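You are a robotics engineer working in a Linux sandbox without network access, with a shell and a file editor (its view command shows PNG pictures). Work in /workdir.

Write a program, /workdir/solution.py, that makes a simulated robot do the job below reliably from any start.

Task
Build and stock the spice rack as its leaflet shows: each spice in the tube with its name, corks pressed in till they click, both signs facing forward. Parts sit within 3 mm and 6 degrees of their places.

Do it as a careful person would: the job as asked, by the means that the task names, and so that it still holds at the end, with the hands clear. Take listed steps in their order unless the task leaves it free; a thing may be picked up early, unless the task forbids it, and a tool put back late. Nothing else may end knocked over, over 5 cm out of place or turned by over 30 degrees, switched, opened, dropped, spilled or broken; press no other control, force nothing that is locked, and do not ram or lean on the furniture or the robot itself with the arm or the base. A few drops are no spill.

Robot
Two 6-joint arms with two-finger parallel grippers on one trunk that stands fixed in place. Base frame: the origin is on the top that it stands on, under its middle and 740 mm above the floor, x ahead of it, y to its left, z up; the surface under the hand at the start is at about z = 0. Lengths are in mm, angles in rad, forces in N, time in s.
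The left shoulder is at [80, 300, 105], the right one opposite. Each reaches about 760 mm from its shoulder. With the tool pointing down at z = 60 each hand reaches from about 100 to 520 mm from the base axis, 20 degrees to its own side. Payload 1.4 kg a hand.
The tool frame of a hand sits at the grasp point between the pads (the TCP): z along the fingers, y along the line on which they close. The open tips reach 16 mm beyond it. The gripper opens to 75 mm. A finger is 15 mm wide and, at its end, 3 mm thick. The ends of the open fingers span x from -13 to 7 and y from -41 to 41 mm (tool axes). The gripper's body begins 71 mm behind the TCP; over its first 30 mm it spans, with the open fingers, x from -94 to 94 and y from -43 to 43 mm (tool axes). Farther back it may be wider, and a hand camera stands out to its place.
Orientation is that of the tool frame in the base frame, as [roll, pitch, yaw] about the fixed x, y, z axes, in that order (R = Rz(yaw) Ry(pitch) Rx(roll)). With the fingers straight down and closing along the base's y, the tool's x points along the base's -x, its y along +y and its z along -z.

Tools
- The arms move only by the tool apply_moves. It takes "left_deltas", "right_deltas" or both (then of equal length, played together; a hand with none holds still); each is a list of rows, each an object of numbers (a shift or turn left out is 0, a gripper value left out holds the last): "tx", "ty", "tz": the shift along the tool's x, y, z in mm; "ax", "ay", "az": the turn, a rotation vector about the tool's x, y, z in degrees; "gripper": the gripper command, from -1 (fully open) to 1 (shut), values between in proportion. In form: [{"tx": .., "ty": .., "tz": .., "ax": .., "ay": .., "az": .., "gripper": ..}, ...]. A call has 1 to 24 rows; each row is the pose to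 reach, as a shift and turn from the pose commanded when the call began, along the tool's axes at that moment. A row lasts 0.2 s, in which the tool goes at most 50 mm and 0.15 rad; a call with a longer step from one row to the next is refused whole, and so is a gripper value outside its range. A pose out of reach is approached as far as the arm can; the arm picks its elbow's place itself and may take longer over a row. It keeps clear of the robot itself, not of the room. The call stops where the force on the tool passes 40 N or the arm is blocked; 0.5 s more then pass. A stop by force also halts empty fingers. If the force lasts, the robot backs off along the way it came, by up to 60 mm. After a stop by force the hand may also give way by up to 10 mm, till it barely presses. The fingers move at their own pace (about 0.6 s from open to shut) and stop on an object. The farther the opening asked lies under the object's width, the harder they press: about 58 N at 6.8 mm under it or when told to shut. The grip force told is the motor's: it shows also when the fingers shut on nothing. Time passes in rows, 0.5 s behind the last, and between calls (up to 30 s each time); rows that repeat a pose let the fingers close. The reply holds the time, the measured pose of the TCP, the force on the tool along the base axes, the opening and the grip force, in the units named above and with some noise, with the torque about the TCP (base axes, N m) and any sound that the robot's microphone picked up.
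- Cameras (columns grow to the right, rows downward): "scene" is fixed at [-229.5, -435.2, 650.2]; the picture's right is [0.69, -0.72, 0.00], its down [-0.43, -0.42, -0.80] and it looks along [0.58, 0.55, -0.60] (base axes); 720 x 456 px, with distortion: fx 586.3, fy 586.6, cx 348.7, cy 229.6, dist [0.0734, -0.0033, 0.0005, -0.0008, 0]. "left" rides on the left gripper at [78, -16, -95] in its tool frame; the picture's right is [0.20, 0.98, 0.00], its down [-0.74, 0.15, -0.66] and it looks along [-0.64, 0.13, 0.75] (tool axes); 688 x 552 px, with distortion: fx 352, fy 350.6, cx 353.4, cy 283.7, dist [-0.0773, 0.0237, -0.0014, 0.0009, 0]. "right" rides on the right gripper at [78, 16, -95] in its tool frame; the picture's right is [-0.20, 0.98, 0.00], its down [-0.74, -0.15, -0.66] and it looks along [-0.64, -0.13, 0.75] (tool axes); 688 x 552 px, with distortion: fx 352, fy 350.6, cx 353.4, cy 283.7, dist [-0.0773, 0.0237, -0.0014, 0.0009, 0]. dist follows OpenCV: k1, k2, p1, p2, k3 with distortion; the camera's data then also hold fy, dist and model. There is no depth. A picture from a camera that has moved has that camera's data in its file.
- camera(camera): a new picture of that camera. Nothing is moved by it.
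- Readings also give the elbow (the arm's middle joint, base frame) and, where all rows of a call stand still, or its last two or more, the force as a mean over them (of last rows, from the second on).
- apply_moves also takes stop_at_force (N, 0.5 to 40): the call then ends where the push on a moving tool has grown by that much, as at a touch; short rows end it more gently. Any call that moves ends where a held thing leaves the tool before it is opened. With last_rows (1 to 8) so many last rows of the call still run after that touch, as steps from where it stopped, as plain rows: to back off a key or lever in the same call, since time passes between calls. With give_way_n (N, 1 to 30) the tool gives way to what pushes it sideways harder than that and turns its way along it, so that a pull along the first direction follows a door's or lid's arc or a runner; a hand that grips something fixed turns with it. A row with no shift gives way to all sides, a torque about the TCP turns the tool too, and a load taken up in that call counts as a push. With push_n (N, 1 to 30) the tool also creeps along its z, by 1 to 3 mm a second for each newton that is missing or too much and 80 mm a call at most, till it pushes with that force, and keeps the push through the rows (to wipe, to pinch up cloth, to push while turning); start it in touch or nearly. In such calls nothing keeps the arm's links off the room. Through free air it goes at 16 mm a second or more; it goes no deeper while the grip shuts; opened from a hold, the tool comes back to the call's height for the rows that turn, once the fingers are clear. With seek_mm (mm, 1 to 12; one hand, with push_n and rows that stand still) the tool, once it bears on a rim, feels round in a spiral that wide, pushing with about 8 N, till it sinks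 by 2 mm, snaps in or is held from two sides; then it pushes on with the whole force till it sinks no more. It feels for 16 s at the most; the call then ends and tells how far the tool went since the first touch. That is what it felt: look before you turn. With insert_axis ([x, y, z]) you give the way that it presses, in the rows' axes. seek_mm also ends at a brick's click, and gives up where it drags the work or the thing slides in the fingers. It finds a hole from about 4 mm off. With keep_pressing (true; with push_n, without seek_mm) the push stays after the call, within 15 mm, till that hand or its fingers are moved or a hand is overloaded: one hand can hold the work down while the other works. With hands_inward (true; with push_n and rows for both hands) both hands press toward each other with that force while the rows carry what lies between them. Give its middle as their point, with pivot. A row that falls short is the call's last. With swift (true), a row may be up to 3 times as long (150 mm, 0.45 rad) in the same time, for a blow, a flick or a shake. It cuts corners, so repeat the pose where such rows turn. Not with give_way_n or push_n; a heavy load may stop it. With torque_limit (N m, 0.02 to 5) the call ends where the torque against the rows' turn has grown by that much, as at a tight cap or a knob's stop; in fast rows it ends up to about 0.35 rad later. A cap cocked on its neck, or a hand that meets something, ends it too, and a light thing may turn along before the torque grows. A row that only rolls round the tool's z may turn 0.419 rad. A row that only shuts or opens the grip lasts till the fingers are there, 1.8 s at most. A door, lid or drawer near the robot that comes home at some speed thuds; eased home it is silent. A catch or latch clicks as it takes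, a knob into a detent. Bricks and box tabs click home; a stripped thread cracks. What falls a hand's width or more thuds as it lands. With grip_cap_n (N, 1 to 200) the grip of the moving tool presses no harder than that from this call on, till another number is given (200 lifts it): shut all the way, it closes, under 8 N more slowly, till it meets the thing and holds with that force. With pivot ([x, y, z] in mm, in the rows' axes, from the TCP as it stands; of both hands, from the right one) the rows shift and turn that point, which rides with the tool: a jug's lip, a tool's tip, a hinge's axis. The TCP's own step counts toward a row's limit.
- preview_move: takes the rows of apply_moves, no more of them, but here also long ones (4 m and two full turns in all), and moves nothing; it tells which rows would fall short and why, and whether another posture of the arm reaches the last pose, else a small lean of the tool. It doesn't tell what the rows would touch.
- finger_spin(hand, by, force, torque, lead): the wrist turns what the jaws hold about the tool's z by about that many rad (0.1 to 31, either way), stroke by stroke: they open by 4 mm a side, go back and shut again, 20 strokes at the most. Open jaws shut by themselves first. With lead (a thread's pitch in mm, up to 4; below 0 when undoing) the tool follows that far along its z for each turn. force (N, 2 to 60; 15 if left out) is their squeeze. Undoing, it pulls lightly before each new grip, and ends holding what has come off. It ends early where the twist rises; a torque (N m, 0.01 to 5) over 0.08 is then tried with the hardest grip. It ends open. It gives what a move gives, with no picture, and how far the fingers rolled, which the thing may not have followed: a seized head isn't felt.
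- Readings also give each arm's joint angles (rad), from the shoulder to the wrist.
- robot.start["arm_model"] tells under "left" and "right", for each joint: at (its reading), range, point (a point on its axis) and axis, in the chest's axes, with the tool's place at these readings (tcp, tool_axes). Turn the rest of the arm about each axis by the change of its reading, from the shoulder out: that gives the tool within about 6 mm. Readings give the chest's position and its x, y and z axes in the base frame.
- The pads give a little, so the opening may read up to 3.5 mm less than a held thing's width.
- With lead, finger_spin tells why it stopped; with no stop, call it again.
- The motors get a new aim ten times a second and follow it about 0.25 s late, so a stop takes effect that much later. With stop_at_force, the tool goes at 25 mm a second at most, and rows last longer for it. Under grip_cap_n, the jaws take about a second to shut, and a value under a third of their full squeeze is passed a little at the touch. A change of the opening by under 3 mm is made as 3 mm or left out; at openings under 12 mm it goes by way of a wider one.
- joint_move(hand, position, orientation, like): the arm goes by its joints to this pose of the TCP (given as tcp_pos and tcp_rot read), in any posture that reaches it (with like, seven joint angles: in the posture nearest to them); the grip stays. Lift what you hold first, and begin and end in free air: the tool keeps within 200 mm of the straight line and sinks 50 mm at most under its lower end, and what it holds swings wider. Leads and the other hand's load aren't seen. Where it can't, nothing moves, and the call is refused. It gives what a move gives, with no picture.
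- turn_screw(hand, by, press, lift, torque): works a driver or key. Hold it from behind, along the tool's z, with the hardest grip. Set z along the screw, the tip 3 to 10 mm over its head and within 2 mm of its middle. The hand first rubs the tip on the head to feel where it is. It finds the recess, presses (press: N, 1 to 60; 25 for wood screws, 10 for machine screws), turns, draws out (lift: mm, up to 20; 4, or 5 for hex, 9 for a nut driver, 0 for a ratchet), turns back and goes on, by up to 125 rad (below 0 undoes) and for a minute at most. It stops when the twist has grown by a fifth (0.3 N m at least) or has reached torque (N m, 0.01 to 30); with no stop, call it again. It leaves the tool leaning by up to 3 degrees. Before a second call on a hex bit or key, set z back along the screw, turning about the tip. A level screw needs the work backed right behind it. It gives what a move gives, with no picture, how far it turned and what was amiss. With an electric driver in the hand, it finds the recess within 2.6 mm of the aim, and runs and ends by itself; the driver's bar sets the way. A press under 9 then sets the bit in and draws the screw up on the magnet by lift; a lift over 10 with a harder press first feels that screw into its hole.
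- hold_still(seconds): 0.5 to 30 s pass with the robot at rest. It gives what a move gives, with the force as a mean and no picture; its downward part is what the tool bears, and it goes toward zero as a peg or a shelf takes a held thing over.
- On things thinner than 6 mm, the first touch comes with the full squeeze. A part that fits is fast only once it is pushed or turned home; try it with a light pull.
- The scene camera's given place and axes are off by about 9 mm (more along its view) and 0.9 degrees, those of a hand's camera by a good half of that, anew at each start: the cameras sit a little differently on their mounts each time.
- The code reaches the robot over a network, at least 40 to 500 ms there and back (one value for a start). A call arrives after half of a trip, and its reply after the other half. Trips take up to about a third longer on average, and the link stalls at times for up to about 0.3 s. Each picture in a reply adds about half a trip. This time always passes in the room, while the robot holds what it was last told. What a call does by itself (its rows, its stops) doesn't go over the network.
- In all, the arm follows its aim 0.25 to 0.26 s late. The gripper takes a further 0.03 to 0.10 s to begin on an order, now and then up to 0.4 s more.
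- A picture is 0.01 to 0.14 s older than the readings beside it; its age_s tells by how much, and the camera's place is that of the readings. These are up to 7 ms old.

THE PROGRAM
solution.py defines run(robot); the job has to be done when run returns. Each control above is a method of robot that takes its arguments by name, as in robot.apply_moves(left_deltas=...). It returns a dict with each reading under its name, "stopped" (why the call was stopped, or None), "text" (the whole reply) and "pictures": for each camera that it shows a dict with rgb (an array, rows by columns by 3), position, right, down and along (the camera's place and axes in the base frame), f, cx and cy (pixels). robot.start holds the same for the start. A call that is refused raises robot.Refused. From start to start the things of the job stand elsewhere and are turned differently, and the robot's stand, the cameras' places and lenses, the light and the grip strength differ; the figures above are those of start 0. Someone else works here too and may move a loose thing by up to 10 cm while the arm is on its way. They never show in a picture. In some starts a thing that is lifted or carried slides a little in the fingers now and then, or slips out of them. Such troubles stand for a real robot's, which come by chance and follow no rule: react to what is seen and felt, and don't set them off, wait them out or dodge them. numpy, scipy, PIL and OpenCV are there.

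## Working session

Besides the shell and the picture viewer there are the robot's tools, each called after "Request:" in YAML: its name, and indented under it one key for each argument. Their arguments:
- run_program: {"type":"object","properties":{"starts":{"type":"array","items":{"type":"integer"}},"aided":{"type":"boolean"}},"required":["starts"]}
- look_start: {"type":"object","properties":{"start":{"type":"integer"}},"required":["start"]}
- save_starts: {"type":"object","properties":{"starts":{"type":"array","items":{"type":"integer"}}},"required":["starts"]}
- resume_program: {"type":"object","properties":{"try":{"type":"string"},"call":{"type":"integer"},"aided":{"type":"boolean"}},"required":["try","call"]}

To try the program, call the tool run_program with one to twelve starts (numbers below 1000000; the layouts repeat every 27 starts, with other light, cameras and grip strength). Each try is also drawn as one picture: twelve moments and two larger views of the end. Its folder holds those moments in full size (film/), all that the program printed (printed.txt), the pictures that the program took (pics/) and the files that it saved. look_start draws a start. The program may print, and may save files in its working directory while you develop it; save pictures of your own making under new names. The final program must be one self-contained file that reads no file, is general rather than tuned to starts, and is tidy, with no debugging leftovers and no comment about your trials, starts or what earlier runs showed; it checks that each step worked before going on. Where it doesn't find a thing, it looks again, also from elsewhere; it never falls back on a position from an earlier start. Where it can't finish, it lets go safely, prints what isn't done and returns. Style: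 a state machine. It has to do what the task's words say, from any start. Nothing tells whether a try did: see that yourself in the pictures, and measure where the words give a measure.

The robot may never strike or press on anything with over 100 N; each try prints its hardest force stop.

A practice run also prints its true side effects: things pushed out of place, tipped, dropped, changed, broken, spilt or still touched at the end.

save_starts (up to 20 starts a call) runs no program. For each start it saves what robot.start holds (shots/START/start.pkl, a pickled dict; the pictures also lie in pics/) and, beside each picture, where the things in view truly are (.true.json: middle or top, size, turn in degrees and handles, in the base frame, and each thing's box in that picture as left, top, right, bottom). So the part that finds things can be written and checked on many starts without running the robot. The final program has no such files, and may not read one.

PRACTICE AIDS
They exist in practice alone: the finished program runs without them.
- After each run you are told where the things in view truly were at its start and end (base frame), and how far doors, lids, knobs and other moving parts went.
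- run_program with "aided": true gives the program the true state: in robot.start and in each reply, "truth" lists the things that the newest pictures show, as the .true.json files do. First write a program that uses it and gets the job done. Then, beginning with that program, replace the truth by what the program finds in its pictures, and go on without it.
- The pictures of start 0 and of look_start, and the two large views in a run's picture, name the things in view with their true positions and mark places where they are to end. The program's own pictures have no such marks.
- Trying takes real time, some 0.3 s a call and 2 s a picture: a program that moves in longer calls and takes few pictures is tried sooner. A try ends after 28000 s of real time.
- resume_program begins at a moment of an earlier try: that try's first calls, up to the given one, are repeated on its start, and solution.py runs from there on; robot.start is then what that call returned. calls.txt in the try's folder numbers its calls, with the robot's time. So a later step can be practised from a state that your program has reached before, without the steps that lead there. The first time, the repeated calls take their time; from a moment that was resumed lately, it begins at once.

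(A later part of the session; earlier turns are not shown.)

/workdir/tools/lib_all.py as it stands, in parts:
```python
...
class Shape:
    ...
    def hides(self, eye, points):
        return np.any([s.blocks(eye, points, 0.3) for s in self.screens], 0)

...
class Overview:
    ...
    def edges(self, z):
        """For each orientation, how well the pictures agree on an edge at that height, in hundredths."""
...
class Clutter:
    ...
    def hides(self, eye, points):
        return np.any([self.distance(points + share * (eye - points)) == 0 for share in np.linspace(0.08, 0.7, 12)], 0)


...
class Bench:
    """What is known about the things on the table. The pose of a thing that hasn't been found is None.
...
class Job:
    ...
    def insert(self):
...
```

```bash
cd /workdir && cat lib/75_bench.py
```

```text
# ---------------------------------------------------------------------------------------------
# The bench and what is on it
# ---------------------------------------------------------------------------------------------

TABLE_LOW, TABLE_HIGH = (-20, -480), (680, 800)
TABLE_POINTS = grid(*(np.arange(a + 15, b, 25) for a, b in zip(TABLE_LOW, TABLE_HIGH)), [15])
LABEL = grid(np.arange(-18, 19, 6), [-46.5], [6, 8, 14, 16])
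HALF_TURN = pose(rot_z(math.pi))
SIGN_SPREAD = np.array([1, 0.4, 0.7, 0.5 * DEG, 0.4 * DEG, 0.4 * DEG])
SIGN_LEANS = np.linspace(-4.5, 4.5, 11) * DEG
RACK_SPREADS = ((2.5, 2.5, 1.5, 0.15, 0.15, 0.4), (7, 7, 2, 0.15, 0.15, 2))


def assembly(placed):
    """One shape out of several, each given with its place."""
    solids = [Solid(s.centre + at, s.half, s.round) for shape, at in placed for s in shape.solids]
    return Shape(solids, [shape.edges + np.r_[at, 0, 0, 0] for shape, at in placed])


def level_spreads(shape, T, reaches):
    """The spreads for a thing that rests on the level, within about each of the reaches of a pose."""
    turning = 0 if shape.round and stands_upright(T) else 1 / shape.radius / DEG
    return [(reach, reach, min(reach, 2.5), 0.15, 0.15, reach * turning) for reach in reaches]


def farthest_shift(shape, A, B):
    return norm(apply(A, shape.cloud) - apply(B, shape.cloud)).max()


@dataclass
class Verdict:
    miss: float
    on_base: np.ndarray


class Bench:
    """What is known about the things on the table. The pose of a thing that hasn't been found is None.

    An arm sees the rack a little differently from each posture. The poses of the rack's parts follow the
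    latest look, while rack is the level pose of the base that every look starts from.
    """

    def __init__(self):
        self.parts = kit()
        self.base, self.rail = self.step(1) + self.step(3)
        self.stands = stands()
        self.scenery = list(fixtures())
        self.clutter = []
        self.rack = None
        self.unseen = np.ones(len(TABLE_POINTS))
        self.empty_places = []

    def step(self, number):
        return [part for part in self.parts if part.step == number]

    def things(self, *but):
        return [thing for thing in (*self.parts, *self.stands, *self.scenery) if thing.T is not None and thing not in but]

    def obstacles(self, *but):
        """The things, and what is better kept clear of as well: clutter, a lost part's last pose, the tall sign's sway."""
        parts = [part for part in self.parts if part not in but]
        ghosts = [Thing(part.name, part.shape, part.last_pose) for part in parts if part.T is None and part.last_pose is not None]
        halos = [Thing(part.name, HEADER_HALO, part.T) for part in parts if part.T is not None and part.shape is HEADER]
        return self.things(*but) + self.clutter + ghosts + halos

    def seat(self, part):
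        return self.base.T @ part.seat

    def is_seated(self, part):
        return norm((part.T - self.seat(part))[:3, 3]) < 3

    def ends(self, part):
        """Where a part is, and where it has to go."""
        return np.array([part.middle(), apply(self.rack @ part.seat, part.shape.middle)])

    def centre(self):
        """The middle of the work."""
        return np.mean([300 * X] + [part.middle() for part in self.parts if part.T is not None], 0)

    def over_seat(self, part, point):
        return bool(part.host and part.host.fitted) and point is not None and norm((point - self.seat(part)[:3, 3])[:2]) < 20

    def frame(self):
        """The wooden parts of the rack, as far as it is built."""
        return [part for part in self.parts if part is self.base or part.fitted and part.step <= 3]

    def outline(self, holder, landmarks=()):
        """The shape by which the rack or a stand is known."""
        if holder is self.base:
            return assembly([(part.shape, part.seat[:3, 3]) for part in (*self.frame(), *landmarks)])
        flat = [(part.shape, at) for step, places in holder.places.items() for part, at in zip(self.step(step), places)
                if not (part.fitted or part.shape.round)]
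        return assembly([(holder.shape, ORIGIN), *flat])

    def contents(self, holder):
        """The parts that are in the rack or in a stand."""
        if holder is self.base:
            return [part for part in self.parts[1:] if part.fitted]
        return [part for part in self.parts if part.T is not None and holder.holds(part.T)]

    def move(self, holder, T):
        """Takes it that the rack or a stand is at a pose, with all that is in it."""
        for part in self.contents(holder):
            part.T = T @ (part.seat if part.fitted else inv(holder.T) @ part.T)
        holder.T = T

    def fix_rack(self):
        """Lets later looks start from where the rack was seen last."""
        T = self.base.T
        self.rack = pose(rot_z(math.atan2(T[1, 0], T[0, 0])), T[:3, 3] * [1, 1, 0])
        self.move(self.base, self.rack)

    # Finding things anywhere

    def learn(self, pictures):
        """Calibrates the arms from pictures of the whole table, and finds what stands on it."""
        bundle = Bundle(pictures)
        bundle.solve((30, 20, 10, 6, 3, 2, 1, 0.7))
        bundle.mark_table()
        bundle.solve((3, 1.5, 0.7))
        overview = Overview(pictures, TABLE_LOW, TABLE_HIGH)
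        self.find_holders(overview, 0.3)
        self.find(self.rail, overview, 0.3)
        flat = [thing for thing in (self.base, self.rail, *self.stands) if thing.T is not None]
        bundle.solve((3, 3, 2, 2, 1.5, 1, 1, 0.7, 0.7, 0.7), flat)
        overview = Overview(pictures, TABLE_LOW, TABLE_HIGH)
        self.find_holders(overview)
        for step in (7.5, 2, 7, 5):
            self.find(self.step(step)[0], overview)
        self.scenery += find_leaflets(bundle.points[bundle.sure()], self.things())
        for step in (3, 4, 6):
            self.find(self.step(step)[0], overview)
        self.map_clutter(overview)
        self.note_seen(pictures)

    def look_for(self, part, pictures, radius, keen):
        """Looks for a part within a radius of where it was. A keen look asks less of a likeness."""
        overview = Overview(pictures, TABLE_LOW, TABLE_HIGH)
        self.note_seen(pictures)
        self.find_holders(overview, 0.3 if keen else 0.4)
        if part.last_place is not None and part is not self.base:
            low, high = (part.last_place[:2] + side * (radius + 60 + part.shape.radius) for side in (-1, 1))
            overview = Overview(pictures, np.maximum(low, TABLE_LOW), np.minimum(high, TABLE_HIGH))
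        if part is not self.base:
            self.find(part, overview, 0.35 if keen else 0.45)

    def note_seen(self, pictures):
        for picture in pictures:
            self.unseen *= 1 - 0.5 * view_worth(picture, TABLE_POINTS, self.obstacles())
        for thing in self.things():
            self.unseen[thing.shape.distance(apply(inv(thing.T), TABLE_POINTS)) < 10] = 0

    def find_holders(self, overview, least=0.4):
        """Finds the rack and the stands. One that has been seen before can't have gone far."""
        for holder in (self.base, *self.stands):
            shape, others = self.outline(holder), self.things(holder, *self.contents(holder))
            needed = least
            if holder.T is not None:
                there = examine(overview.pictures, shape, holder.T, others)
                if there.support > 0.5:
                    self.move(holder, there.T)
                if there.support > 0.65 or not there.in_view:
                    continue
                needed = max(least, there.support + 0.1)
            found = overview.matches(from_above(shape, STANDING), 2 if holder is self.base else 1, 3, others)
            seen = [(score, examine(overview.pictures, shape, T, others, rise=1.5)) for score, T in found
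                    if holder.T is None or norm(T[:3, 3] - holder.T[:3, 3]) < 200]
            seen = [(score * sighting.support, sighting.T) for score, sighting in seen if sighting.support > needed]
            if seen:
                T = max(seen, key=lambda pair: pair[0])[1]
                self.move(holder, self.turned_right(T, overview.pictures) if holder is self.base else T)
        if self.base.T is not None:
            self.fix_rack()

    def turned_right(self, T, pictures):
        """Of the two like poses of the base, the one that has the labels in front. The middle label is blue."""
        if self.base.fitted or self.base.handled:
            return max(T, T @ HALF_TURN, key=lambda T: T[:3, 0] @ self.rack[:3, 0])
        near = min(T, T @ HALF_TURN, key=lambda T: apply(T, LABEL)[:, 0].mean())
        blue = [tint_at(pictures, BASE, near, self.things(self.base), LABEL + x * X)[1] for x in (0, SOCKET_X[0])]
        return near if blue[0] - blue[1] > 0.35 else near @ HALF_TURN

    def find(self, part, overview, least=0.45):
        """Looks for a part, and for the lost ones of its step: in the stands, in its seat, then on the table."""
        lost = [other for other in self.step(part.step) if other.T is None]
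        kinds, others = list(dict.fromkeys(other.kind for other in lost)), self.things()

        def likely(kind, places, *reaches):
            seen = (examine(overview.pictures, kind.shape, T, others, *reaches) for T in places)
            seen = (replace(s, support=s.support + max(other.expects(s) for other in lost)) for s in seen)
            return [s for s in seen if s.support > least and self.misses_at(s.T) < 2]

        places = [stand.T @ pose(None, at) for stand in self.stands if stand.T is not None
                  for at in stand.places.get(part.step, ())]
        places = [T for T in places if all(norm((T - other.T)[:3, 3]) > 10 for other in others)]
        seen = [s for kind in kinds for s in likely(kind, places, 1.5)]
        if part in lost and (part.put_in or self.over_seat(part, part.last_place)) and not part.kind.drop:
            seen += [s for s in likely(part.kind, [self.seat(part)], 1.5, 4) if s.support > (0.55 if part.put_in else 0.63)]
        for kind in kinds if len(distinct(seen)) < len(lost) or part.kind is TUBE_KIND else ():
            for rest in kind.rests if part.handled or least < 0.4 else kind.rests[:1]:
                turns = 999 if kind.shape.round and stands_upright(rest) else 2 if kind.reversible or kind.turns == 2 else 1
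                seen += likely(kind, [T @ rest for _, T in overview.matches(from_above(kind.shape, rest), turns, 12, others)])
        self.assign(lost, distinct(seen)[:len(lost)])

    def miss(self, part):
        """Notes that a part isn't where it was taken to be."""
        self.empty_places.append(part.T[:3, 3])
        part.lose()

    def misses_at(self, T):
        return sum(norm(T[:3, 3] - place) < 15 for place in self.empty_places)

    def assign(self, parts, sightings):
        """Gives each sighting to the part whose tint it has."""
        choices = itertools.permutations(parts, len(sightings))
        best = min(choices, key=lambda chosen: sum(norm(part.tint - seen.tint) ** 2 for part, seen in zip(chosen, sightings)))
        for part, seen in zip(best, sightings):
            part.T = seen.T

    def map_clutter(self, overview):
        heights = np.maximum(overview.heights(), 18 * overview.coloured())
        for thing in self.things():
            level = heights if thing.name == "leaflet" else np.minimum(heights, thing.middle()[2])
            margin = 45 if thing.name == "arm foot" else 20
            heights[thing.shape.distance(apply(inv(thing.T), np.dstack([overview.xy, level]))) < margin] = 0
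        patches, _ = ndimage.label(heights)
        heights[np.bincount(patches.ravel())[patches] < 45] = 0
        self.clutter = [Thing("clutter", Clutter(overview.low, heights), np.eye(4))]

    # Looking closely

    def spot(self, picture, part, T, reaches):
        """The pose of a part that should be within about the reaches of T, or None if it isn't."""
        for holder in (self.base, *self.stands) if part.kind.cant else ():
            if holder.holds(T):
                return self.spot_sign(picture, part, holder, apply(inv(holder.T), T[:3, 3]))
        found, fit = locate_widely(picture, part.shape, T, level_spreads(part.shape, T, reaches), self.things(part),
                                   pose(None, apply(T, part.shape.middle)))
        if fit.count < 25:
            return T
        return found if fit.support > part.kind.likeness and abs(found[2, 3] - T[2, 3]) < 10 else None

    def spot_sign(self, picture, sign, holder, foot):
        """A sign shows too little of itself from the side, so it is found by the block that it stands in."""
        if not self.locate_holder(picture, holder, apply(holder.T, foot), RACK_SPREADS[:1]):
            return None
        upright = holder.T @ pose(None, foot)
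        found, fit = self.locate_sign(picture, sign, upright)
        return found if fit.count >= 25 and fit.support > 0.45 else upright

    def locate_sign(self, picture, sign, T):
        """Fits a sign that stands in a slot at that pose, but for its lean."""
        others = self.things(sign)
        fits = (locate([picture], sign.shape, T @ pose(rot_x(lean)), SIGN_SPREAD, others, (3,)) for lean in SIGN_LEANS)
        return max(fits, key=lambda found: found[1].support * min(found[1].count, 50))

    def locate_holder(self, picture, holder, near, spreads, others=(), landmarks=()):
        """Fits the rack or a stand, most closely around a point. Returns False if the picture shows that it is gone.

        The farther a fit lies from where the thing was, the better it has to be.
        """
        own = self.frame() if holder is self.base else [holder, *(part for part in self.contents(holder) if not part.shape.round)]
        others = [*self.things(*own, *landmarks), *others]
        T, fit = locate_widely(picture, self.outline(holder, landmarks), holder.T, spreads, others, pose(None, near))
        shift = norm((apply(T @ inv(holder.T), near) - near)[:2])
        there = fit.support > np.interp(shift, (3, 7), (0.4 if holder is self.base else 0.58, 0.6))
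        if there:
            self.move(holder, T)
        return there or fit.count < 60

    def locate_rack(self, picture, near, others=()):
        """Fits the rack. Once it is stocked, its corks serve as landmarks where little of its frame is in view."""
        self.move(self.base, self.rack)
        corks = self.step(6)
        shown = visible_edges(picture, self.outline(self.base), self.rack, [*self.things(*self.frame()), *others])
        landmarks = corks if len(shown) < 100 and all(cork.fitted for cork in corks) else ()
        return self.locate_holder(picture, self.base, near, RACK_SPREADS, others, landmarks)

    def tube_sway(self, picture, tube, others):
        """How far the mouth of a tube in the rack is off its place."""
        spread = np.array([0.5, 0.5, 0.2, 0.8 * DEG, 0.8 * DEG, 0])
        T, fit = locate([picture], TUBE, tube.T, spread, [*self.things(tube), *others], (4, 2))
        return (apply(T, TUBE.height * Z) - apply(tube.T, TUBE.height * Z)) * [1, 1, 0] * (fit.support > 0.3)

    def judge(self, parts, pictures):
        """For each fitted part that the pictures show: how far it is off its seat at best, and its pose on the base."""
        verdicts = {}
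        for picture in pictures:
            self.locate_rack(picture, np.mean([part.middle() for part in parts], 0))
            for part in parts:
                loose = bool(part.kind.drop)
                spread = (3, 3, 1.5, 3, 3, 0) if loose else (1, 1, 2.5, 2.5, 1.5, 0)
                T, fit = (self.locate_sign(picture, part, part.T) if part.kind.cant
                          else locate_widely(picture, part.shape, part.T, [spread], self.things(part), part.T))
                miss = 0.0 if loose else norm(apply(T, part.shape.middle - part.kind.slouch * Y) - part.middle())
                there = fit.support > (0.25 if loose else 0.52 if part.kind.cant else 0.47)
                if fit.count >= (15 if loose else 35):
                    verdict = Verdict(miss if there else math.inf, inv(self.base.T) @ T)
                    verdicts[part] = min(verdict, verdicts.get(part, verdict), key=lambda verdict: verdict.miss)
        return verdicts

    def site(self, part, T, things, rise=None):
        """The site of a part at a pose. The fingers may come close to the tube that it goes into."""
        if self.over_seat(part, T[:3, 3]) and part.host.shape is TUBE:
            things = [thing for thing in things if thing is not part.host]
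        return Site(part, T, things, rise)

    def seat_site(self, part, things):
        """Where a part has to go."""
        kind = part.kind
        return self.site(part, shifted(self.seat(part), kind.drop * Z), things, kind.entry - kind.drop + HOVER)
```

```bash
cd /workdir && sed -n 1,330p lib/90_job.py
```

```text
# ---------------------------------------------------------------------------------------------
# The job
# ---------------------------------------------------------------------------------------------

SURVEY_POSES = {
    "left": ((85, 280, 200, 20, -90, 35), (80, 260, 200, 15, 10, 20), (45, 330, 210, 15, 80, 15), (25, 240, 200, 15, 0, 0),
             (45, 220, 240, 30, -100, 10), (10, 310, 240, 25, -110, 25), (-5, 300, 210, 15, -40, 15),
             (-5, 200, 210, 18, 20, -15), (-30, 220, 200, 15, -20, 0), (-25, 320, 210, 25, -110, 35),
             (-45, 240, 220, 25, -110, 15), (-55, 260, 200, 15, -10, 10), (-40, 340, 200, 20, 40, -15),
             (-65, 170, 240, 35, 110, 0)),
    "right": ((-5, 240, 200, 15, -90, -5), (5, 300, 210, 15, -30, 15), (10, 210, 200, 15, 20, -15), (35, 220, 200, 15, -10, 0),
              (30, 230, 220, 30, 90, -25), (40, 330, 220, 25, 110, -35), (60, 270, 220, 35, 110, -35),
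              (55, 260, 200, 15, 10, -10), (45, 340, 200, 20, -40, 15), (65, 170, 240, 35, -110, 0))}
SEARCH_RADII = (90, 160, 300, 600)
PECKS = ((0, 0), (-1, 0), (1, 0), (-2, 0), (2, 0), (0, 1), (0, -1), (-3, 0), (3, 0), (-1, 1), (1, -1), (-1, -1), (1, 1),
         (0, 2), (0, -2))
GRIP_SPREADS = ((2.5, 0.6, 1.2, 0.5, 0.7, 0.5), (5, 0.6, 5, 0.5, 7, 0.5), (12, 0.6, 12, 0.5, 20, 0.5))
SPICE_SPREADS = ((2.5, 0.6, 1.2, 0.05, 0.05, 0.05), *GRIP_SPREADS[1:])
WIGGLE = 4.0
TIPPING_PUSHES = (2.6, 3.2, 2.4, 3.8, 2.9, 2.0, 4.4, 3.4, 1.4, 2.6)
MOST_TRIES = 9
MOST_RETAKES = 3
MOST_TROUBLES = 40


class State(Enum):
    WAKE = auto()
    SURVEY = auto()
    SEARCH = auto()
    CHOOSE = auto()
    REACH = auto()
    GRASP = auto()
    TURN = auto()
    REPLAN = auto()
    CARRY = auto()
    AIM = auto()
    INSERT = auto()
    WITHDRAW = auto()
    CENTRE = auto()
    PRESS = auto()
    BALANCE = auto()
    SET_DOWN = auto()
    REGRIP = auto()
    RELEASE = auto()
    CHECK = auto()
    INSPECT = auto()
    RECOVER = auto()
    GIVE_UP = auto()
    DONE = auto()


class Job:
    """The state machine. Each state is the method of its name, which returns the next state.

    One arm works at a time, while the other is parked. It moves part along legs; hold is the hold that it is
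    making for or has, and way_back the pose to which it can draw back in a straight line. A part that is
    only put aside is to end far from the points away_from.
    """

    def __init__(self, robot):
        self.arms = [Arm(robot, hand) for hand in SIDE]
        self.bench = Bench()
        self.stage = State.WAKE
        self.part = self.wanted = self.hold = self.way_back = self.away_from = None
        self.legs = []
        self.carrying = False
        self.pecks = 0
        self.tries = Counter()
        self.retakes = Counter()
        self.searches = Counter()

    def run(self):
        state, troubles = State.WAKE, 0
        while state is not State.DONE:
            try:
                state = getattr(self, state.name.lower())()
            except Exception as trouble:
                print(f"{state.name}: {trouble}")
                troubles += 1 if self.stage is State.CHOOSE else MOST_TROUBLES / 4
                state = State.RECOVER if troubles < MOST_TROUBLES else State.GIVE_UP

    # Getting about

    def load(self):
        return apply(inv(self.hold.grip.tool), self.part.shape.cloud) if self.carrying else None

    def way_to(self, q):
        arm, bench = self.arm, self.bench
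        return route(arm, q, bench.obstacles(), self.load()) or route(arm, q, bench.things(), self.load())

    def travel(self, q, way=None):
        arm = self.arm
        way = way or self.way_to(q)
        if way is None:
            arm.shunned.append(q)
            raise Trouble(f"the {arm.hand} arm has no free way")
        self.way_back = None
        if not arm.anchored:
            arm.anchor()
        arm.follow(way)
        if np.abs(arm.q - q).max() > 6 * DEG:
            arm.barred.append(q)
            arm.anchor()
            raise Trouble(f"the {arm.hand} arm fell short")

    def use(self, arm):
        if arm is not self.arm:
            self.travel(parking(self.arm.hand))
            self.arm = arm

    def look_over(self, points, weights, count):
        """New pictures from wherever the points can be seen best."""
        arms = [self.arm] if self.carrying else self.arms
        chosen = choose_lookouts(arms, points, weights, self.bench.obstacles(), count, self.load())
        pictures = []
        for arm, q in sorted(chosen, key=lambda option: option[0] is not self.arm):
            self.use(arm)
            if way := self.way_to(q):
                self.travel(q, way)
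                pictures.append(arm.picture())
        return pictures

    def look_at(self, parts, count):
        points = np.vstack([apply(part.T, part.shape.edges[::8, :3]) for part in parts])
        return self.look_over(points, np.ones(len(points)), count)

    # Finding out where things are

    def wake(self):
        """Lifts the hands off the table, and finds how their cameras sit."""
        for arm in self.arms:
            if arm.T[2, 3] < 200:
                arm.rise()
            arm.anchor()
            for swing in (25, 0, 45):
                arm.follow([inverse(arm.hand, polar_pose(arm.hand, swing * SIDE[arm.hand], 250, 300, 65))])
                if arm.find_camera() > 0.6:
                    break
            arm.follow([parking(arm.hand)])
        self.stage = State.SURVEY
        return State.SURVEY

    def survey(self):
        pictures = []
        for arm in self.arms:
            for numbers in SURVEY_POSES[arm.hand]:
                arm.follow([inverse(arm.hand, polar_pose(arm.hand, *numbers))])
                pictures.append(arm.picture())
            arm.follow([parking(arm.hand)])
        self.bench = Bench()
        self.bench.learn(pictures)
        self.stage = State.CHOOSE
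        return State.CHOOSE

    def search(self):
        """Looks for a part, first near where it was last known to be, and each time farther afield."""
        bench, part, self.wanted = self.bench, self.wanted, None
        rounds, turn_in_round = divmod(self.searches[part], len(SEARCH_RADII))
        radius = SEARCH_RADII[turn_in_round]
        self.searches[part] += 1
        if part.last_place is None:
            weights = bench.unseen * np.exp(-(norm(TABLE_POINTS - bench.centre()) / 350) ** 2)
        else:
            weights = np.exp(-(norm((TABLE_POINTS - part.last_place)[:, :2]) / radius) ** 2)
            weights *= bench.unseen + 0.1 if turn_in_round > 1 else 1
        pictures = self.look_over(TABLE_POINTS, weights, 6)
        bench.look_for(part, pictures, radius, rounds > 0)
        print(f"{part.name}: {'not found' if part.T is None else 'found'}")
        if part.put_in and (part.kind.drop and turn_in_round if part.T is None else bench.is_seated(part)):
            part.fitted, part.T = True, bench.seat(part)
        return State.REPLAN if self.carrying else State.CHOOSE

    # Deciding what to do next

    def choose(self):
        bench = self.bench
        if bench.base.T is not None and bench.base.T[0, 1] > (0.9 if self.tries[bench.base] < 6 else 0):
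            bench.base.fitted = True
        waiting = [part for part in bench.parts if not part.fitted]
        if not waiting:
            return State.INSPECT
        due = [part for part in waiting if part.step == waiting[0].step]
        for part in waiting:
            if part.T is None and self.searches[part] < len(SEARCH_RADII) * (4 if part in due else 1):
                self.wanted = part
                return State.SEARCH
        due = [part for part in due if part.T is not None and self.tries[part] < MOST_TRIES]
        for part in sorted(due, key=lambda part: self.tries[part]):
            if self.begin(part):
                return State.REACH
        for part in due:
            self.tries[part] += 1
            if (other := self.blocker(part)) and self.begin(other, bench.ends(part)):
                return State.REACH
        for part in due:
            if part.shape.round and self.tries[part] > 2:
                bench.miss(part)
            elif part is not bench.base:
                part.lose()
        return State.CHOOSE if due else State.GIVE_UP

    def begin(self, part, away_from=None):
        """Plans a part's trip. Returns whether there is one."""
        self.part, self.away_from, self.legs = part, away_from, self.plan(part, away_from)
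        self.tries[part] += bool(self.legs)
        return bool(self.legs)

    def plan(self, part, away_from=None, without=()):
        """The legs that take a part to its seat, or else to the table away from some points; or None."""
        bench = self.bench
        for things in (bench.obstacles(part, *without), bench.things(part, *without)):
            for _ in range(25):
                start = InHand(self.hold) if self.carrying else bench.site(part, part.T, things)
                if part is bench.base:
                    legs = plan_turn(self.arms, part, start, things)
                elif away_from is None:
                    legs = plan_trip(self.arms, part, start, bench.seat_site(part, things), things)
                else:
                    legs = plan_aside(self.arms, part, start, things, away_from)
                if legs is None:
                    break
                if all(hold.allowed(hold.arm is self.arm) for leg in legs for hold in (leg.pick, leg.place) if hold.cost):
                    return legs
        return None

    def blocker(self, part):
        """A loose part that keeps this one from being taken or from being put in; or None."""
        loose = [other for other in self.bench.parts[1:]
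                 if other is not part and other.T is not None and other.kind.rests and not other.fitted]
        loose.sort(key=lambda other: other.shape.distance(apply(inv(other.T), self.bench.ends(part))).min())
        return next((other for n, other in enumerate(loose[:5]) if self.plan(part, without=loose[:n + 1])), None)

    def replan(self):
        """Plans the rest of the trip for the part as it is held now."""
        self.tries[self.part] += 1 / 3
        if self.tries[self.part] > MOST_TRIES:
            return State.GIVE_UP
        self.legs = self.plan(self.part, self.away_from) or self.legs
        self.legs[0].place.grip = self.hold.grip
        return State.CARRY

    def off_plan(self):
        """Whether the part has slid in the fingers, or its place has moved, by more than the plan allows for."""
        planned = self.legs[0].place
        slip = untwist(inv(planned.grip.tool) @ self.hold.grip.tool)
        return norm(slip[:3]) > 6 or norm(slip[3:]) > 4 * DEG or norm((planned.T - self.hold.T)[:2, 3]) > 10

    # Picking a part up

    def reach(self):
        """Brings the open hand near the part, and looks whether it is still there."""
        hold = self.hold = self.legs[0].pick
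        self.use(hold.arm)
        self.arm.open_to(hold.grip.opening)
        self.travel(self.arm.angles(hold.outside()))
        self.aim_at_part((2.5, 5, 12))
        return State.GRASP

    def aim_at_part(self, reaches):
        """Moves the aim to where the part is. If it has been missed there before and found again, the fingers decide."""
        bench, part, hold = self.bench, self.part, self.hold
        T = bench.spot(self.arm.picture(), part, hold.T, reaches)
        if T is not None:
            moved = farthest_shift(part.shape, T, hold.T)
            part.T = hold.T = T
            if moved > 10:
                raise Trouble(f"the {part.name} has been moved")
        elif not bench.misses_at(hold.T):
            bench.miss(part)
            raise Trouble(f"the {part.name} isn't where it was")

    def grasp(self):
        """Puts the fingers round the part, and has a last look from there."""
        arm, hold = self.arm, self.hold
        self.way_back = hold.outside()
        arm.slide(hold.outside())
        self.part.handled = True
        arm.slide(shifted(hold.tool(), 3 * unit(hold.back)))
        arm.settle(hold.tool(), tolerance=1.0)
        self.aim_at_part((1.5, 4))
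        arm.settle(hold.tool(), tolerance=1.0)
        return self.take()

    def take(self):
        """Shuts the fingers on the part and, unless it is the base, lifts it out."""
        arm, hold, part = self.arm, self.hold, self.part
        arm.shut(part.kind.squeeze)
        if not hold.grip.fits(arm.gap):
            self.bench.miss(part)
            raise Trouble(f"the fingers missed the {part.name}")
        hold.grip = hold.grip.as_taken(inv(hold.T) @ arm.T)
        self.searches[part] = 0
        if self.legs[0].way:
            return State.TURN
        part.T = part.last_pose = None
        self.carrying, self.way_back = True, hold.tool(hold.rise)
        arm.slide(hold.tool(hold.rise), 0.15)
        self.look_at_grip()
        return State.CARRY

    def turn(self):
        """Slides the base round on the table, bearing down on it a little. It gives too little hold to be carried."""
        arm, hold, leg = self.arm, self.hold, self.legs[0]
        try:
            arm.follow([arm.angles(shifted(T, (hold.T[2, 3] - 1.5) * Z) @ hold.grip.tool) for T in leg.way[1:]], 0.25)
            arm.ease(arm.T, 8, 0.3)
        finally:
            self.part.T, hold.back = hold.part_pose(), leg.place.back
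            hold.T, self.way_back = self.part.T, shifted(arm.T, hold.back)
            self.bench.fix_rack()
        return State.RELEASE

    def look_at_grip(self):
        """Makes sure that the part is in the hand, and finds how it sits there. Returns the picture.

        The uneven outline of a spice doesn't tell a slight lean, which would make it skip when it lands.
        """
        arm, hold, part = self.arm, self.hold, self.part
        if not hold.grip.holds(arm.gap):
            raise Trouble(f"the {part.name} has left the fingers")
        picture = arm.picture()
        spreads = SPICE_SPREADS if part.kind.drop else GRIP_SPREADS
        T, fit = locate_widely(picture, part.shape, hold.part_pose(), spreads, self.bench.things(), arm.T, (4, 2),
                               part.kind.certainty)
        if fit.support > 0.3:
            hold.grip = replace(hold.grip, tool=inv(T) @ arm.T)
        return picture
```

```bash
cd /workdir && grep -n "def view_worth" -A22 lib/*.py && grep -n "def choose_lookouts" -A40 lib/*.py
```

```text
lib/80_plan.py:411:def view_worth(picture, points, things=()):
lib/80_plan.py-412-    """How well a picture shows each point, from 0 to 1."""
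lib/80_plan.py-413-    near = np.clip(1.8 - norm(points - picture.T[:3, 3]) / 330, 0, 1)
lib/80_plan.py-414-    central = np.clip(3 - 2.7 * np.abs(picture.project(points) / picture.centre - 1).max(-1), 0.3, 1)
lib/80_plan.py-415-    return in_sight(picture, points, things) * near * central
lib/80_plan.py-416-
lib/80_plan.py-417-
lib/80_plan.py-418-def choose_lookouts(arms, points, weights, things, count, load=None):
lib/80_plan.py-419-    """Arms and joint angles from which the weighted points are best seen, in a handy order."""
lib/80_plan.py-420-    options = [(arm, q) for arm in arms for q in lookouts(arm.hand)]
lib/80_plan.py-421-    worth = np.array([view_worth(arm.view(q), points) for arm, q in options])
lib/80_plan.py-422-    checked, chosen = set(), []
lib/80_plan.py-423-    while len(chosen) < count and (gain := worth @ weights).max() > 0:
lib/80_plan.py-424-        n = gain.argmax()
lib/80_plan.py-425-        arm, q = options[n]
lib/80_plan.py-426-        if n in checked:
lib/80_plan.py-427-            chosen.append((arm, q))
lib/80_plan.py-428-            weights = weights * (1 - 0.5 * worth[n])
lib/80_plan.py-429-            worth[n] = 0
lib/80_plan.py-430-        else:
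lib/80_plan.py-431-            checked.add(n)
lib/80_plan.py-432-            posture = Posture(arm, q, arm.gap, load)
lib/80_plan.py-433-            free = posture.lowest > CRUISE and posture.berth > 50 and posture.clearance(things) >= ROOMY
lib/80_plan.py:418:def choose_lookouts(arms, points, weights, things, count, load=None):
lib/80_plan.py-419-    """Arms and joint angles from which the weighted points are best seen, in a handy order."""
lib/80_plan.py-420-    options = [(arm, q) for arm in arms for q in lookouts(arm.hand)]
lib/80_plan.py-421-    worth = np.array([view_worth(arm.view(q), points) for arm, q in options])
lib/80_plan.py-422-    checked, chosen = set(), []
lib/80_plan.py-423-    while len(chosen) < count and (gain := worth @ weights).max() > 0:
lib/80_plan.py-424-        n = gain.argmax()
lib/80_plan.py-425-        arm, q = options[n]
lib/80_plan.py-426-        if n in checked:
lib/80_plan.py-427-            chosen.append((arm, q))
lib/80_plan.py-428-            weights = weights * (1 - 0.5 * worth[n])
lib/80_plan.py-429-            worth[n] = 0
lib/80_plan.py-430-        else:
lib/80_plan.py-431-            checked.add(n)
lib/80_plan.py-432-            posture = Posture(arm, q, arm.gap, load)
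lib/80_plan.py-433-            free = posture.lowest > CRUISE and posture.berth > 50 and posture.clearance(things) >= ROOMY
lib/80_plan.py-434-            worth[n] = view_worth(arm.view(q), points, things) if free else 0
lib/80_plan.py-435-    return sorted(chosen, key=lambda option: (option[0].hand, option[1][0]))
```

```bash
cd /workdir && sed -n 330,700p lib/90_job.py
```

```text
    # Putting it in its place

    def carry(self):
        self.hold = replace(self.legs[0].place, grip=self.hold.grip)
        if self.off_plan():
            return State.REPLAN
        self.travel(self.arm.angles(self.hold.tool(self.hold.rise)))
        self.pecks, self.arm.heard, self.part.put_in = 0, "", False
        return State.AIM if len(self.legs) == 1 and self.away_from is None else State.SET_DOWN

    def aim_at_seat(self):
        """Looks at the held part and at the rack together, and moves the aim to where the seat is.

        A spice is let go so high that the fingertips stay out of its tube.
        """
        bench, hold, part = self.bench, self.hold, self.part
        picture = self.look_at_grip()
        load = Thing(part.name, part.shape, hold.part_pose())
        if not bench.locate_rack(picture, hold.T[:3, 3], [load]) and not self.searches[bench.base]:
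            self.wanted, bench.base.last_place = bench.base, bench.base.middle()
            raise Trouble("the rack isn't where it was")
        seat = min(part.kind.alike(bench.seat(part)), key=lambda T: norm(T[:3, :3] - hold.T[:3, :3]).sum())
        hold.T = shifted(seat, part.kind.drop * Z)
        if part.host.shape is TUBE:
            hold.T = shifted(hold.T, bench.tube_sway(picture, part.host, [load]))
        if part.kind.drop:
            tips = apply(hold.T @ hold.grip.tool, FINGER_PIECES[0])[:, 2].min()
            hold.T = shifted(hold.T, max(0.0, apply(part.host.T, (TUBE.height + 4) * Z)[2] - tips) * Z)

    def aim(self):
        """Hovers the part over its seat. A sign is canted, so that one corner has to find the slot first."""
        arm, hold, kind = self.arm, self.hold, self.part.kind
        self.way_back = hold.tool(hold.rise)
        if self.pecks >= len(PECKS):
            arm.shunned.append(arm.angles(hold.tool()))
            raise Trouble(f"the {self.part.name} doesn't go in")
        hold.cant = hold.best_cant(kind.cant)
        for _ in range(2):
            self.aim_at_seat()
            if self.off_plan():
                self.bench.fix_rack()
                return State.REPLAN
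            hold.nudge = self.peck()
            arm.settle(hold.tool(kind.entry - kind.drop + abs(hold.cant) * kind.shape.solids[0].half[0] + 3), hold.foot())
        return State.INSERT

    def peck(self):
        """How far beside the seat to aim, after meeting its rim: across a slot, else mostly along the line of sight."""
        hold, kind, (first, second) = self.hold, self.part.kind, PECKS[self.pecks]
        if hold.cant:
            return np.array([kind.sweep * (second / 2 - np.sign(hold.cant)), 0.9 * first - 0.6, 0])
        ahead = unit((hold.T[:3, 3] - self.arm.calibration.camera(self.arm.q)[:3, 3]) * [1, 1, 0])
        return ((kind.recession + 1.3 * first) * ahead + 1.3 * second * np.cross(Z, ahead)) @ hold.T[:3, :3]

    def sink(self, height, step=10):
        """Lowers the held part, never more than a step beyond where it has got to. Returns whether it got nearly that low."""
        while True:
            aim = max(height, self.hold.height() - step)
            self.arm.ease(self.hold.tool(aim), 16)
            if self.hold.height() > aim + 4.5 or aim == height:
                return self.hold.height() < height + 5

    def insert(self):
        hold, kind = self.hold, self.part.kind
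        rim = kind.entry - kind.drop
        if hold.cant:
            self.sink(rim - 1)
            hold.nudge[0] = math.copysign(0.8 * kind.sweep, hold.cant)
            self.arm.ease(hold.tool(rim - 1))
            hold.nudge[0], hold.cant = 0.6 * hold.nudge[0], 0.0
        if self.sink(rim - 6) and hold.height() < rim - 2.5:
            self.sink(0 if kind.drop else -2)
        if hold.height() < kind.doubt + 1 or self.clicked() or kind.shape is HEADER:
            return State.CENTRE if kind.drop else State.PRESS
        return State.WITHDRAW

    def withdraw(self):
        self.pecks += 1
        self.arm.slide(self.hold.tool(self.hold.rise), 0.1)
        return State.AIM

    def centre(self):
        """Holds a spice over the middle of its tube, for it stays where it lands. Its outline was clearer above the tube."""
        hold, before = self.hold, self.hold.grip
        self.aim_at_seat()
        if hold.height() > self.part.kind.doubt:
            return State.WITHDRAW
        if norm((before.tool - hold.grip.tool)[:3, 3]) < 2.5:
            hold.grip = before
        self.arm.settle(hold.tool(), hold.foot(), attempts=10)
        self.part.put_in = True
        return State.RELEASE

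    def clicked(self):
        return "snap" in self.arm.heard or "click" in self.arm.heard

    def press(self):
        """Pushes the part home, a cork till it clicks, and takes the load off again."""
        arm, hold, part = self.arm, self.hold, self.part
        for force in part.kind.pushes * (3 if part.shape is CORK else 1):
            if not self.clicked():
                with contextlib.suppress(Stopped):
                    arm.ease(arm.T, 10, 0.6, -force * Z, hold.foot())
        arm.ease(arm.T, 8, 0.6)
        if not self.clicked():
            self.aim_at_seat()
            if not (self.caught() if part.shape is HEADER else hold.height() < part.kind.doubt):
                return State.WITHDRAW
        part.put_in = True
        return State.BALANCE if part.shape is HEADER else State.RELEASE

    def caught(self):
        """Whether the foot of the tall sign is in its slot, so that it doesn't follow the hand forward and back.

        Its height doesn't tell, for it can slide in the fingers all but unseen.
        """
        arm, hold = self.arm, self.hold
        down, across, feet = arm.T, hold.T[:3, 1], []
        for side in (-1, 1):
            arm.ease(shifted(down, 5 * Z + side * WIGGLE * across), 8, 0.6)
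            self.look_at_grip()
            feet.append(hold.part_pose()[:3, 3] @ across)
        arm.ease(down, 8, 0.6)
        return feet[1] - feet[0] < WIGGLE

    def balance(self):
        """Leaves the tall sign resting on the back wall of its slot, all but upright, and looks whether it stays so."""
        arm, hold, part = self.arm, self.hold, self.part
        hold.nudge = apply(inv(hold.T), hold.part_pose()[:3, 3]) * [1, 0, 1]
        standing = hold.T @ pose(None, hold.nudge)
        hold.nudge[1] = 2.0
        for attempt, push in enumerate(2 * TIPPING_PUSHES):
            if attempt:
                arm.shut(part.kind.squeeze)
            self.tip_back(standing, push)
            picture = arm.picture()
            self.bench.locate_rack(picture, hold.T[:3, 3], [Thing(part.name, HEADER, standing)])
            seat = self.bench.seat(part)
            T, fit = self.bench.locate_sign(picture, part, seat)
            if fit.support > 0.5 and 0.2 < apply(inv(seat) @ T, HEADER.middle)[1] < np.interp(attempt, (2, 16), (2.0, 2.9)):
                break
        return State.RELEASE

    def tip_back(self, standing, push):
        """Leans the sign forward to lever its foot to the back wall, lets go, and has one finger push it past the upright."""
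        arm, hold = self.arm, self.hold
        arm.ease(standing @ pose(rot_x(3 * DEG), (0, 2, 0.5)) @ hold.grip.as_taken(inv(standing) @ arm.T).tool, 10, 0.6)
        arm.open_to(hold.grip.width + 2 * RELEASE_PLAY)
        for backward, rows in ((RELEASE_PLAY - 4, 6), (RELEASE_PLAY + push, 16), (hold.nudge[1], 8)):
            arm.ease(standing @ pose(None, backward * Y) @ hold.grip.tool, rows, 0.3)

    def set_down(self):
        """Puts the part on the table, feeling for it."""
        arm, hold = self.arm, self.hold
        self.way_back = hold.tool(hold.rise)
        self.look_at_grip()
        if self.off_plan():
            return State.REPLAN
        arm.settle(hold.tool(12), hold.foot(), 1.0)
        self.sink(-15, 6)
        arm.ease(arm.T, 8, 0.6)
        height = hold.height()
        if height > 7:
            arm.shunned.append(arm.angles(hold.tool()))
            raise Trouble(f"something is under the {self.part.name}")
        if self.legs[1:] and not self.part.kind.rests:
            return State.REGRIP
        for other in (hold, *(leg.pick for leg in self.legs[1:2])):
            other.T = shifted(other.T, height * Z)
        return State.RELEASE

    def regrip(self):
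        """Takes another hold of a sign that stands on the table, between loosened fingers."""
        arm, new = self.arm, self.legs[1].pick
        way = regrip_way(self.hold, new, self.bench.things())
        if way is None:
            raise Trouble(f"the fingers can't get round the {self.part.name}")
        self.hold, self.legs = new, self.legs[1:]
        arm.open_to(LOOSE_GAP)
        arm.follow(way, 0.2)
        arm.settle(new.tool(), tolerance=1.0)
        self.part.T = new.T
        return self.take()

    def release(self):
        arm, hold, part = self.arm, self.hold, self.part
        arm.open_to(min(OPEN, hold.grip.width + 2 * RELEASE_PLAY))
        self.carrying, part.T, self.way_back = False, hold.T, hold.outside()
        part.fitted = part.put_in
        arm.slide(hold.outside(), 0.15)
        self.legs = self.legs[1:]
        return State.REACH if self.legs else State.CHECK

    # Checking the work

    def check(self):
        """Looks whether the part is in its seat: from where the hand is, and if in doubt from elsewhere."""
        bench, part = self.bench, self.part
        for arm in self.arms:
            arm.shunned.clear()
        self.searches[bench.base] = 0
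        if part is bench.base and not bench.locate_rack(self.arm.picture(), part.middle()):
            part.lose()
            return State.CHOOSE
        bench.fix_rack()
        if not part.fitted:
            return State.CHOOSE
        doubtful = self.verify([part], [self.arm.picture()])
        print(f"{part.name}: {'not seen in place' if doubtful else 'in place'}")
        return State.CHOOSE

    def verify(self, parts, pictures):
        """Takes back a part that a closer look doesn't show in its place either. Returns those that stay in doubt.

        What is under the corks has been checked before, and stays where it is.
        """
        bench, doubtful = self.bench, []
        verdicts = bench.judge(parts, pictures)
        corked = any(cork.fitted for cork in bench.step(6))
        for part in parts:
            buried = corked and part.step < 6
            if part in verdicts and verdicts[part].miss <= part.kind.play or buried and part not in verdicts:
                continue
            verdict = bench.judge([part], pictures + self.look_at([part], 2)).get(part)
            if verdict is None or verdict.miss <= part.kind.play:
                continue
            if not buried and self.retakes[part] < MOST_RETAKES:
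                self.retakes[part] += 1
                part.fitted, part.T = False, bench.base.T @ verdict.on_base
                if verdict.miss == math.inf:
                    part.lose()
                raise Trouble(f"the {part.name} isn't in its place")
            doubtful.append(part.name)
        return doubtful

    def inspect(self):
        """Looks the finished rack over, and takes the hand away."""
        parts = self.bench.parts
        doubtful = self.verify(parts[1:], self.look_at(parts, 3))
        self.travel(parking(self.arm.hand))
        print("The spice rack is built and stocked." + (f" Not seen in place: {', '.join(doubtful)}." if doubtful else ""))
        return State.DONE

    # When things go wrong

    def recover(self):
        """Notes whether the hand still has its part, and lets it get clear."""
        arm, part = self.arm, self.part
        if not arm.anchored:
            arm.anchor()
        if self.carrying:
            arm.shut(part.kind.squeeze)
            if not self.hold.grip.holds(arm.gap):
                self.carrying, part.T, part.last_place = False, None, self.hold.part_pose()[:3, 3]
                self.way_back = None if self.way_back is None else shifted(arm.T, self.hold.back)
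        if self.way_back is not None:
            way_back, self.way_back = self.way_back, None
            if not self.carrying:
                arm.open_to(self.hold.grip.opening)
            arm.slide(way_back, 0.15)
        return State.SEARCH if self.wanted else State.REPLAN if self.carrying else self.stage

    def put_away(self):
        self.away_from, self.legs = (), self.plan(self.part, ())
        if self.legs and self.carry() is State.SET_DOWN and self.set_down() is State.RELEASE:
            self.release()

    def let_go(self):
        """Lowers the held part till it touches something, and opens the fingers."""
        if self.carrying:
            self.hold = Hold(self.arm, self.hold.grip, self.hold.part_pose(), 1.0)
            with contextlib.suppress(Trouble):
                self.sink(-300, 8)
            self.arm.open_to(min(OPEN, self.hold.grip.width + 2 * RELEASE_PLAY))
            self.carrying = False
            self.arm.slide(self.arm.T @ pose(None, -40 * Z))

    def give_up(self):
        steps = (self.put_away, self.let_go) if self.carrying else ()
        for step in (*steps, lambda: self.travel(parking(self.arm.hand))):
                step()
        print("Not done: " + (", ".join(part.name for part in self.bench.parts if not part.fitted) or "the last look"))
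        return State.DONE


def run(robot):
    Job(robot).run()
```

```bash
cd /workdir && grep -n "def in_sight" -A22 lib/*.py && grep -n "def hides" -B3 -A8 lib/*.py
```

```text
lib/40_vision.py:176:def in_sight(picture, points, others):
lib/40_vision.py-177-    """Which points the picture shows, with neither the hand nor one of the other things in the way."""
lib/40_vision.py-178-    eye, uv = picture.T[:3, 3], picture.project(points)
lib/40_vision.py-179-    seen = picture.shows(uv) | picture.before_hand(points, uv)
lib/40_vision.py-180-    for other in others:
lib/40_vision.py-181-        if seen.any():
lib/40_vision.py-182-            into = inv(other.T)
lib/40_vision.py-183-            seen &= ~other.shape.hides(apply(into, eye), apply(into, points))
lib/40_vision.py-184-    return seen
lib/40_vision.py-185-
lib/40_vision.py-186-
lib/40_vision.py-187-def visible_edges(picture, shape, T, others):
lib/40_vision.py-188-    edges = shape.outline(apply(inv(T), picture.T[:3, 3]))
lib/40_vision.py-189-    return edges[in_sight(picture, apply(T, edges[:, :3]), others)]
lib/40_vision.py-190-
lib/40_vision.py-191-
lib/40_vision.py-192-def locate(pictures, shape, T, spread, others, slacks=(), frame=None):
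lib/40_vision.py-193-    """Refines a pose, whose six spreads apply in its own frame or in the given one. Returns it with its fit."""
lib/40_vision.py-194-    frame = T if frame is None else frame
lib/40_vision.py-195-    rest = inv(frame) @ T
lib/40_vision.py-196-
lib/40_vision.py-197-    def at(x):
lib/40_vision.py-198-        return frame @ twist(x * spread) @ rest
lib/30_shapes.py-87-    def blocks(self, eye, points, margin):
lib/30_shapes.py-88-        return np.any([s.blocks(eye, points, margin) for s in self.solids], 0)
lib/30_shapes.py-89-
lib/30_shapes.py:90:    def hides(self, eye, points):
lib/30_shapes.py-91-        return np.any([s.blocks(eye, points, 0.3) for s in self.screens], 0)
lib/30_shapes.py-92-
lib/30_shapes.py-93-    def distance(self, points):
lib/30_shapes.py-94-        return np.min([s.distance(points) for s in self.solids], 0)
lib/30_shapes.py-95-
lib/30_shapes.py-96-    def outline(self, eye):
lib/30_shapes.py-97-        """The edge samples that can be seen from the eye."""
lib/30_shapes.py-98-        rows = [self.edges]
--
lib/65_find.py-188-        cells = np.clip((points - self.low) / self.STEP + 0.5, 0, np.array(self.field.shape) - 1).astype(int)
lib/65_find.py-189-        return self.field[tuple(np.moveaxis(cells, -1, 0))]
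lib/65_find.py-190-
lib/65_find.py:191:    def hides(self, eye, points):
lib/65_find.py-192-        return np.any([self.distance(points + share * (eye - points)) == 0 for share in np.linspace(0.08, 0.7, 12)], 0)
lib/65_find.py-193-
```

```bash
cd /workdir && cat tools/py && grep -n "def lookouts" -B2 -A14 lib/80_plan.py && grep -c "" runs/043_start263/trace.txt && grep -n "isn't in its place\|not seen" -r runs/04*/printed.txt; grep -n "isn't in its place" -B14 -A6 runs/043_start263/trace.txt | cut -c1-220
```

```text
#!/bin/bash
/workdir/tools/build.sh; OMP_NUM_THREADS=1 OPENBLAS_NUM_THREADS=1 PYTHONDONTWRITEBYTECODE=1 PYTHONPATH=$PYTHONPATH:/workdir/tools exec python "$@"
402-
403-@functools.cache
404:def lookouts(hand):
405-    """Joint angles from which an arm can look down on the table."""
406-    tried = np.random.default_rng(0).uniform((-105, 150, 170, 0, -110, -35), (105, 540, 330, 70, 110, 35), (2000, 6))
407-    found = (inverse(hand, polar_pose(hand, *numbers)) for numbers in tried)
408-    return [q for q in found if q is not None and elbow_room(q) > 5 * DEG]
409-
410-
411-def view_worth(picture, points, things=()):
412-    """How well a picture shows each point, from 0 to 1."""
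413-    near = np.clip(1.8 - norm(points - picture.T[:3, 3]) / 330, 0, 1)
414-    central = np.clip(3 - 2.7 * np.abs(picture.project(points) / picture.centre - 1).max(-1), 0.3, 1)
415-    return in_sight(picture, points, things) * near * central
416-
417-
418-def choose_lookouts(arms, points, weights, things, count, load=None):
532
runs/041_start236/printed.txt:16:CHECK: the header sign isn't in its place
runs/043_start263/printed.txt:15:CHECK: the header sign isn't in its place
459-BALANCE #525 t1604 r1209 header sign
460-   pic 531
461-    locate_holder sup 0.73 n 156 [-0.7 -1.   0.4  0.  -0.  -0.1] w2.5
462-   lean bal -0.4
463-    balance      sup 0.83 n  86 [ 0.9  0.3 -0.  -1.  -0.2  0.2] w1
464-RELEASE #531 t1626 r1224 header sign
465-CHECK #533 t1632 r1226 header sign
466-   pic 534
467-    locate_holder sup 0.70 n 176 [ 0.2 -1.3  0.3 -0.  -0.  -0.2] w2.5
468-   lean jud 4.5
469-    judge:header sign sup 0.33 n  55 [-0.4  0.3 -0.1 -1.2 -0.1  0.2] w1
470-    locate_holder sup 0.70 n 176 [ 0.2 -1.3  0.3 -0.  -0.  -0.2] w2.5
471-   lean jud 4.5
472-    judge:header sign sup 0.35 n  55 [-0.3  0.3 -0.1 -1.2 -0.1  0.2] w1
473:  TROUBLE the header sign isn't in its place
474-RECOVER #534 t1632 r1229 header sign
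475-SEARCH #536 t1636 r1230 header sign
476-   sightings header sign 83@412,281,10(-27,-68)
477-INSPECT #548 t1657 r1253 header sign
478-   pic 551
479-   pic 553
```

```bash
cd /workdir && cat > /tmp/own.py <<'EOF'
import sys
sys.path.insert(0,'/workdir/tools')
from lib_all import *
b=Bench()
for part in b.parts:
    pts=part.shape.edges[::8,:3]
    out=[]
    for eye in ([150,-100,250],[0,-200,200],[-100,150,300]):
        out.append(round(float((~part.shape.hides(np.array(eye,float),pts)).mean()),2))
    print(part.name,len(pts),out)
EOF
tools/py /tmp/own.py
```

```text
rack base 44 [0.0, 0.0, 0.0]
left upright 26 [0.0, 0.0, 0.0]
right upright 26 [0.0, 0.0, 0.0]
top rail 35 [0.0, 0.0, 0.0]
red tube 26 [0.42, 0.42, 0.38]
blue tube 26 [0.42, 0.42, 0.38]
green tube 26 [0.42, 0.42, 0.38]
cinnamon 5 [0.0, 0.0, 0.0]
vanilla 14 [0.36, 0.36, 0.36]
lemongrass 5 [0.0, 0.0, 0.0]
cork of the red tube 25 [0.0, 0.0, 0.0]
cork of the blue tube 25 [0.0, 0.0, 0.0]
cork of the green tube 25 [0.0, 0.0, 0.0]
price sign 18 [0.0, 0.0, 0.0]
header sign 37 [0.0, 0.0, 0.0]
```

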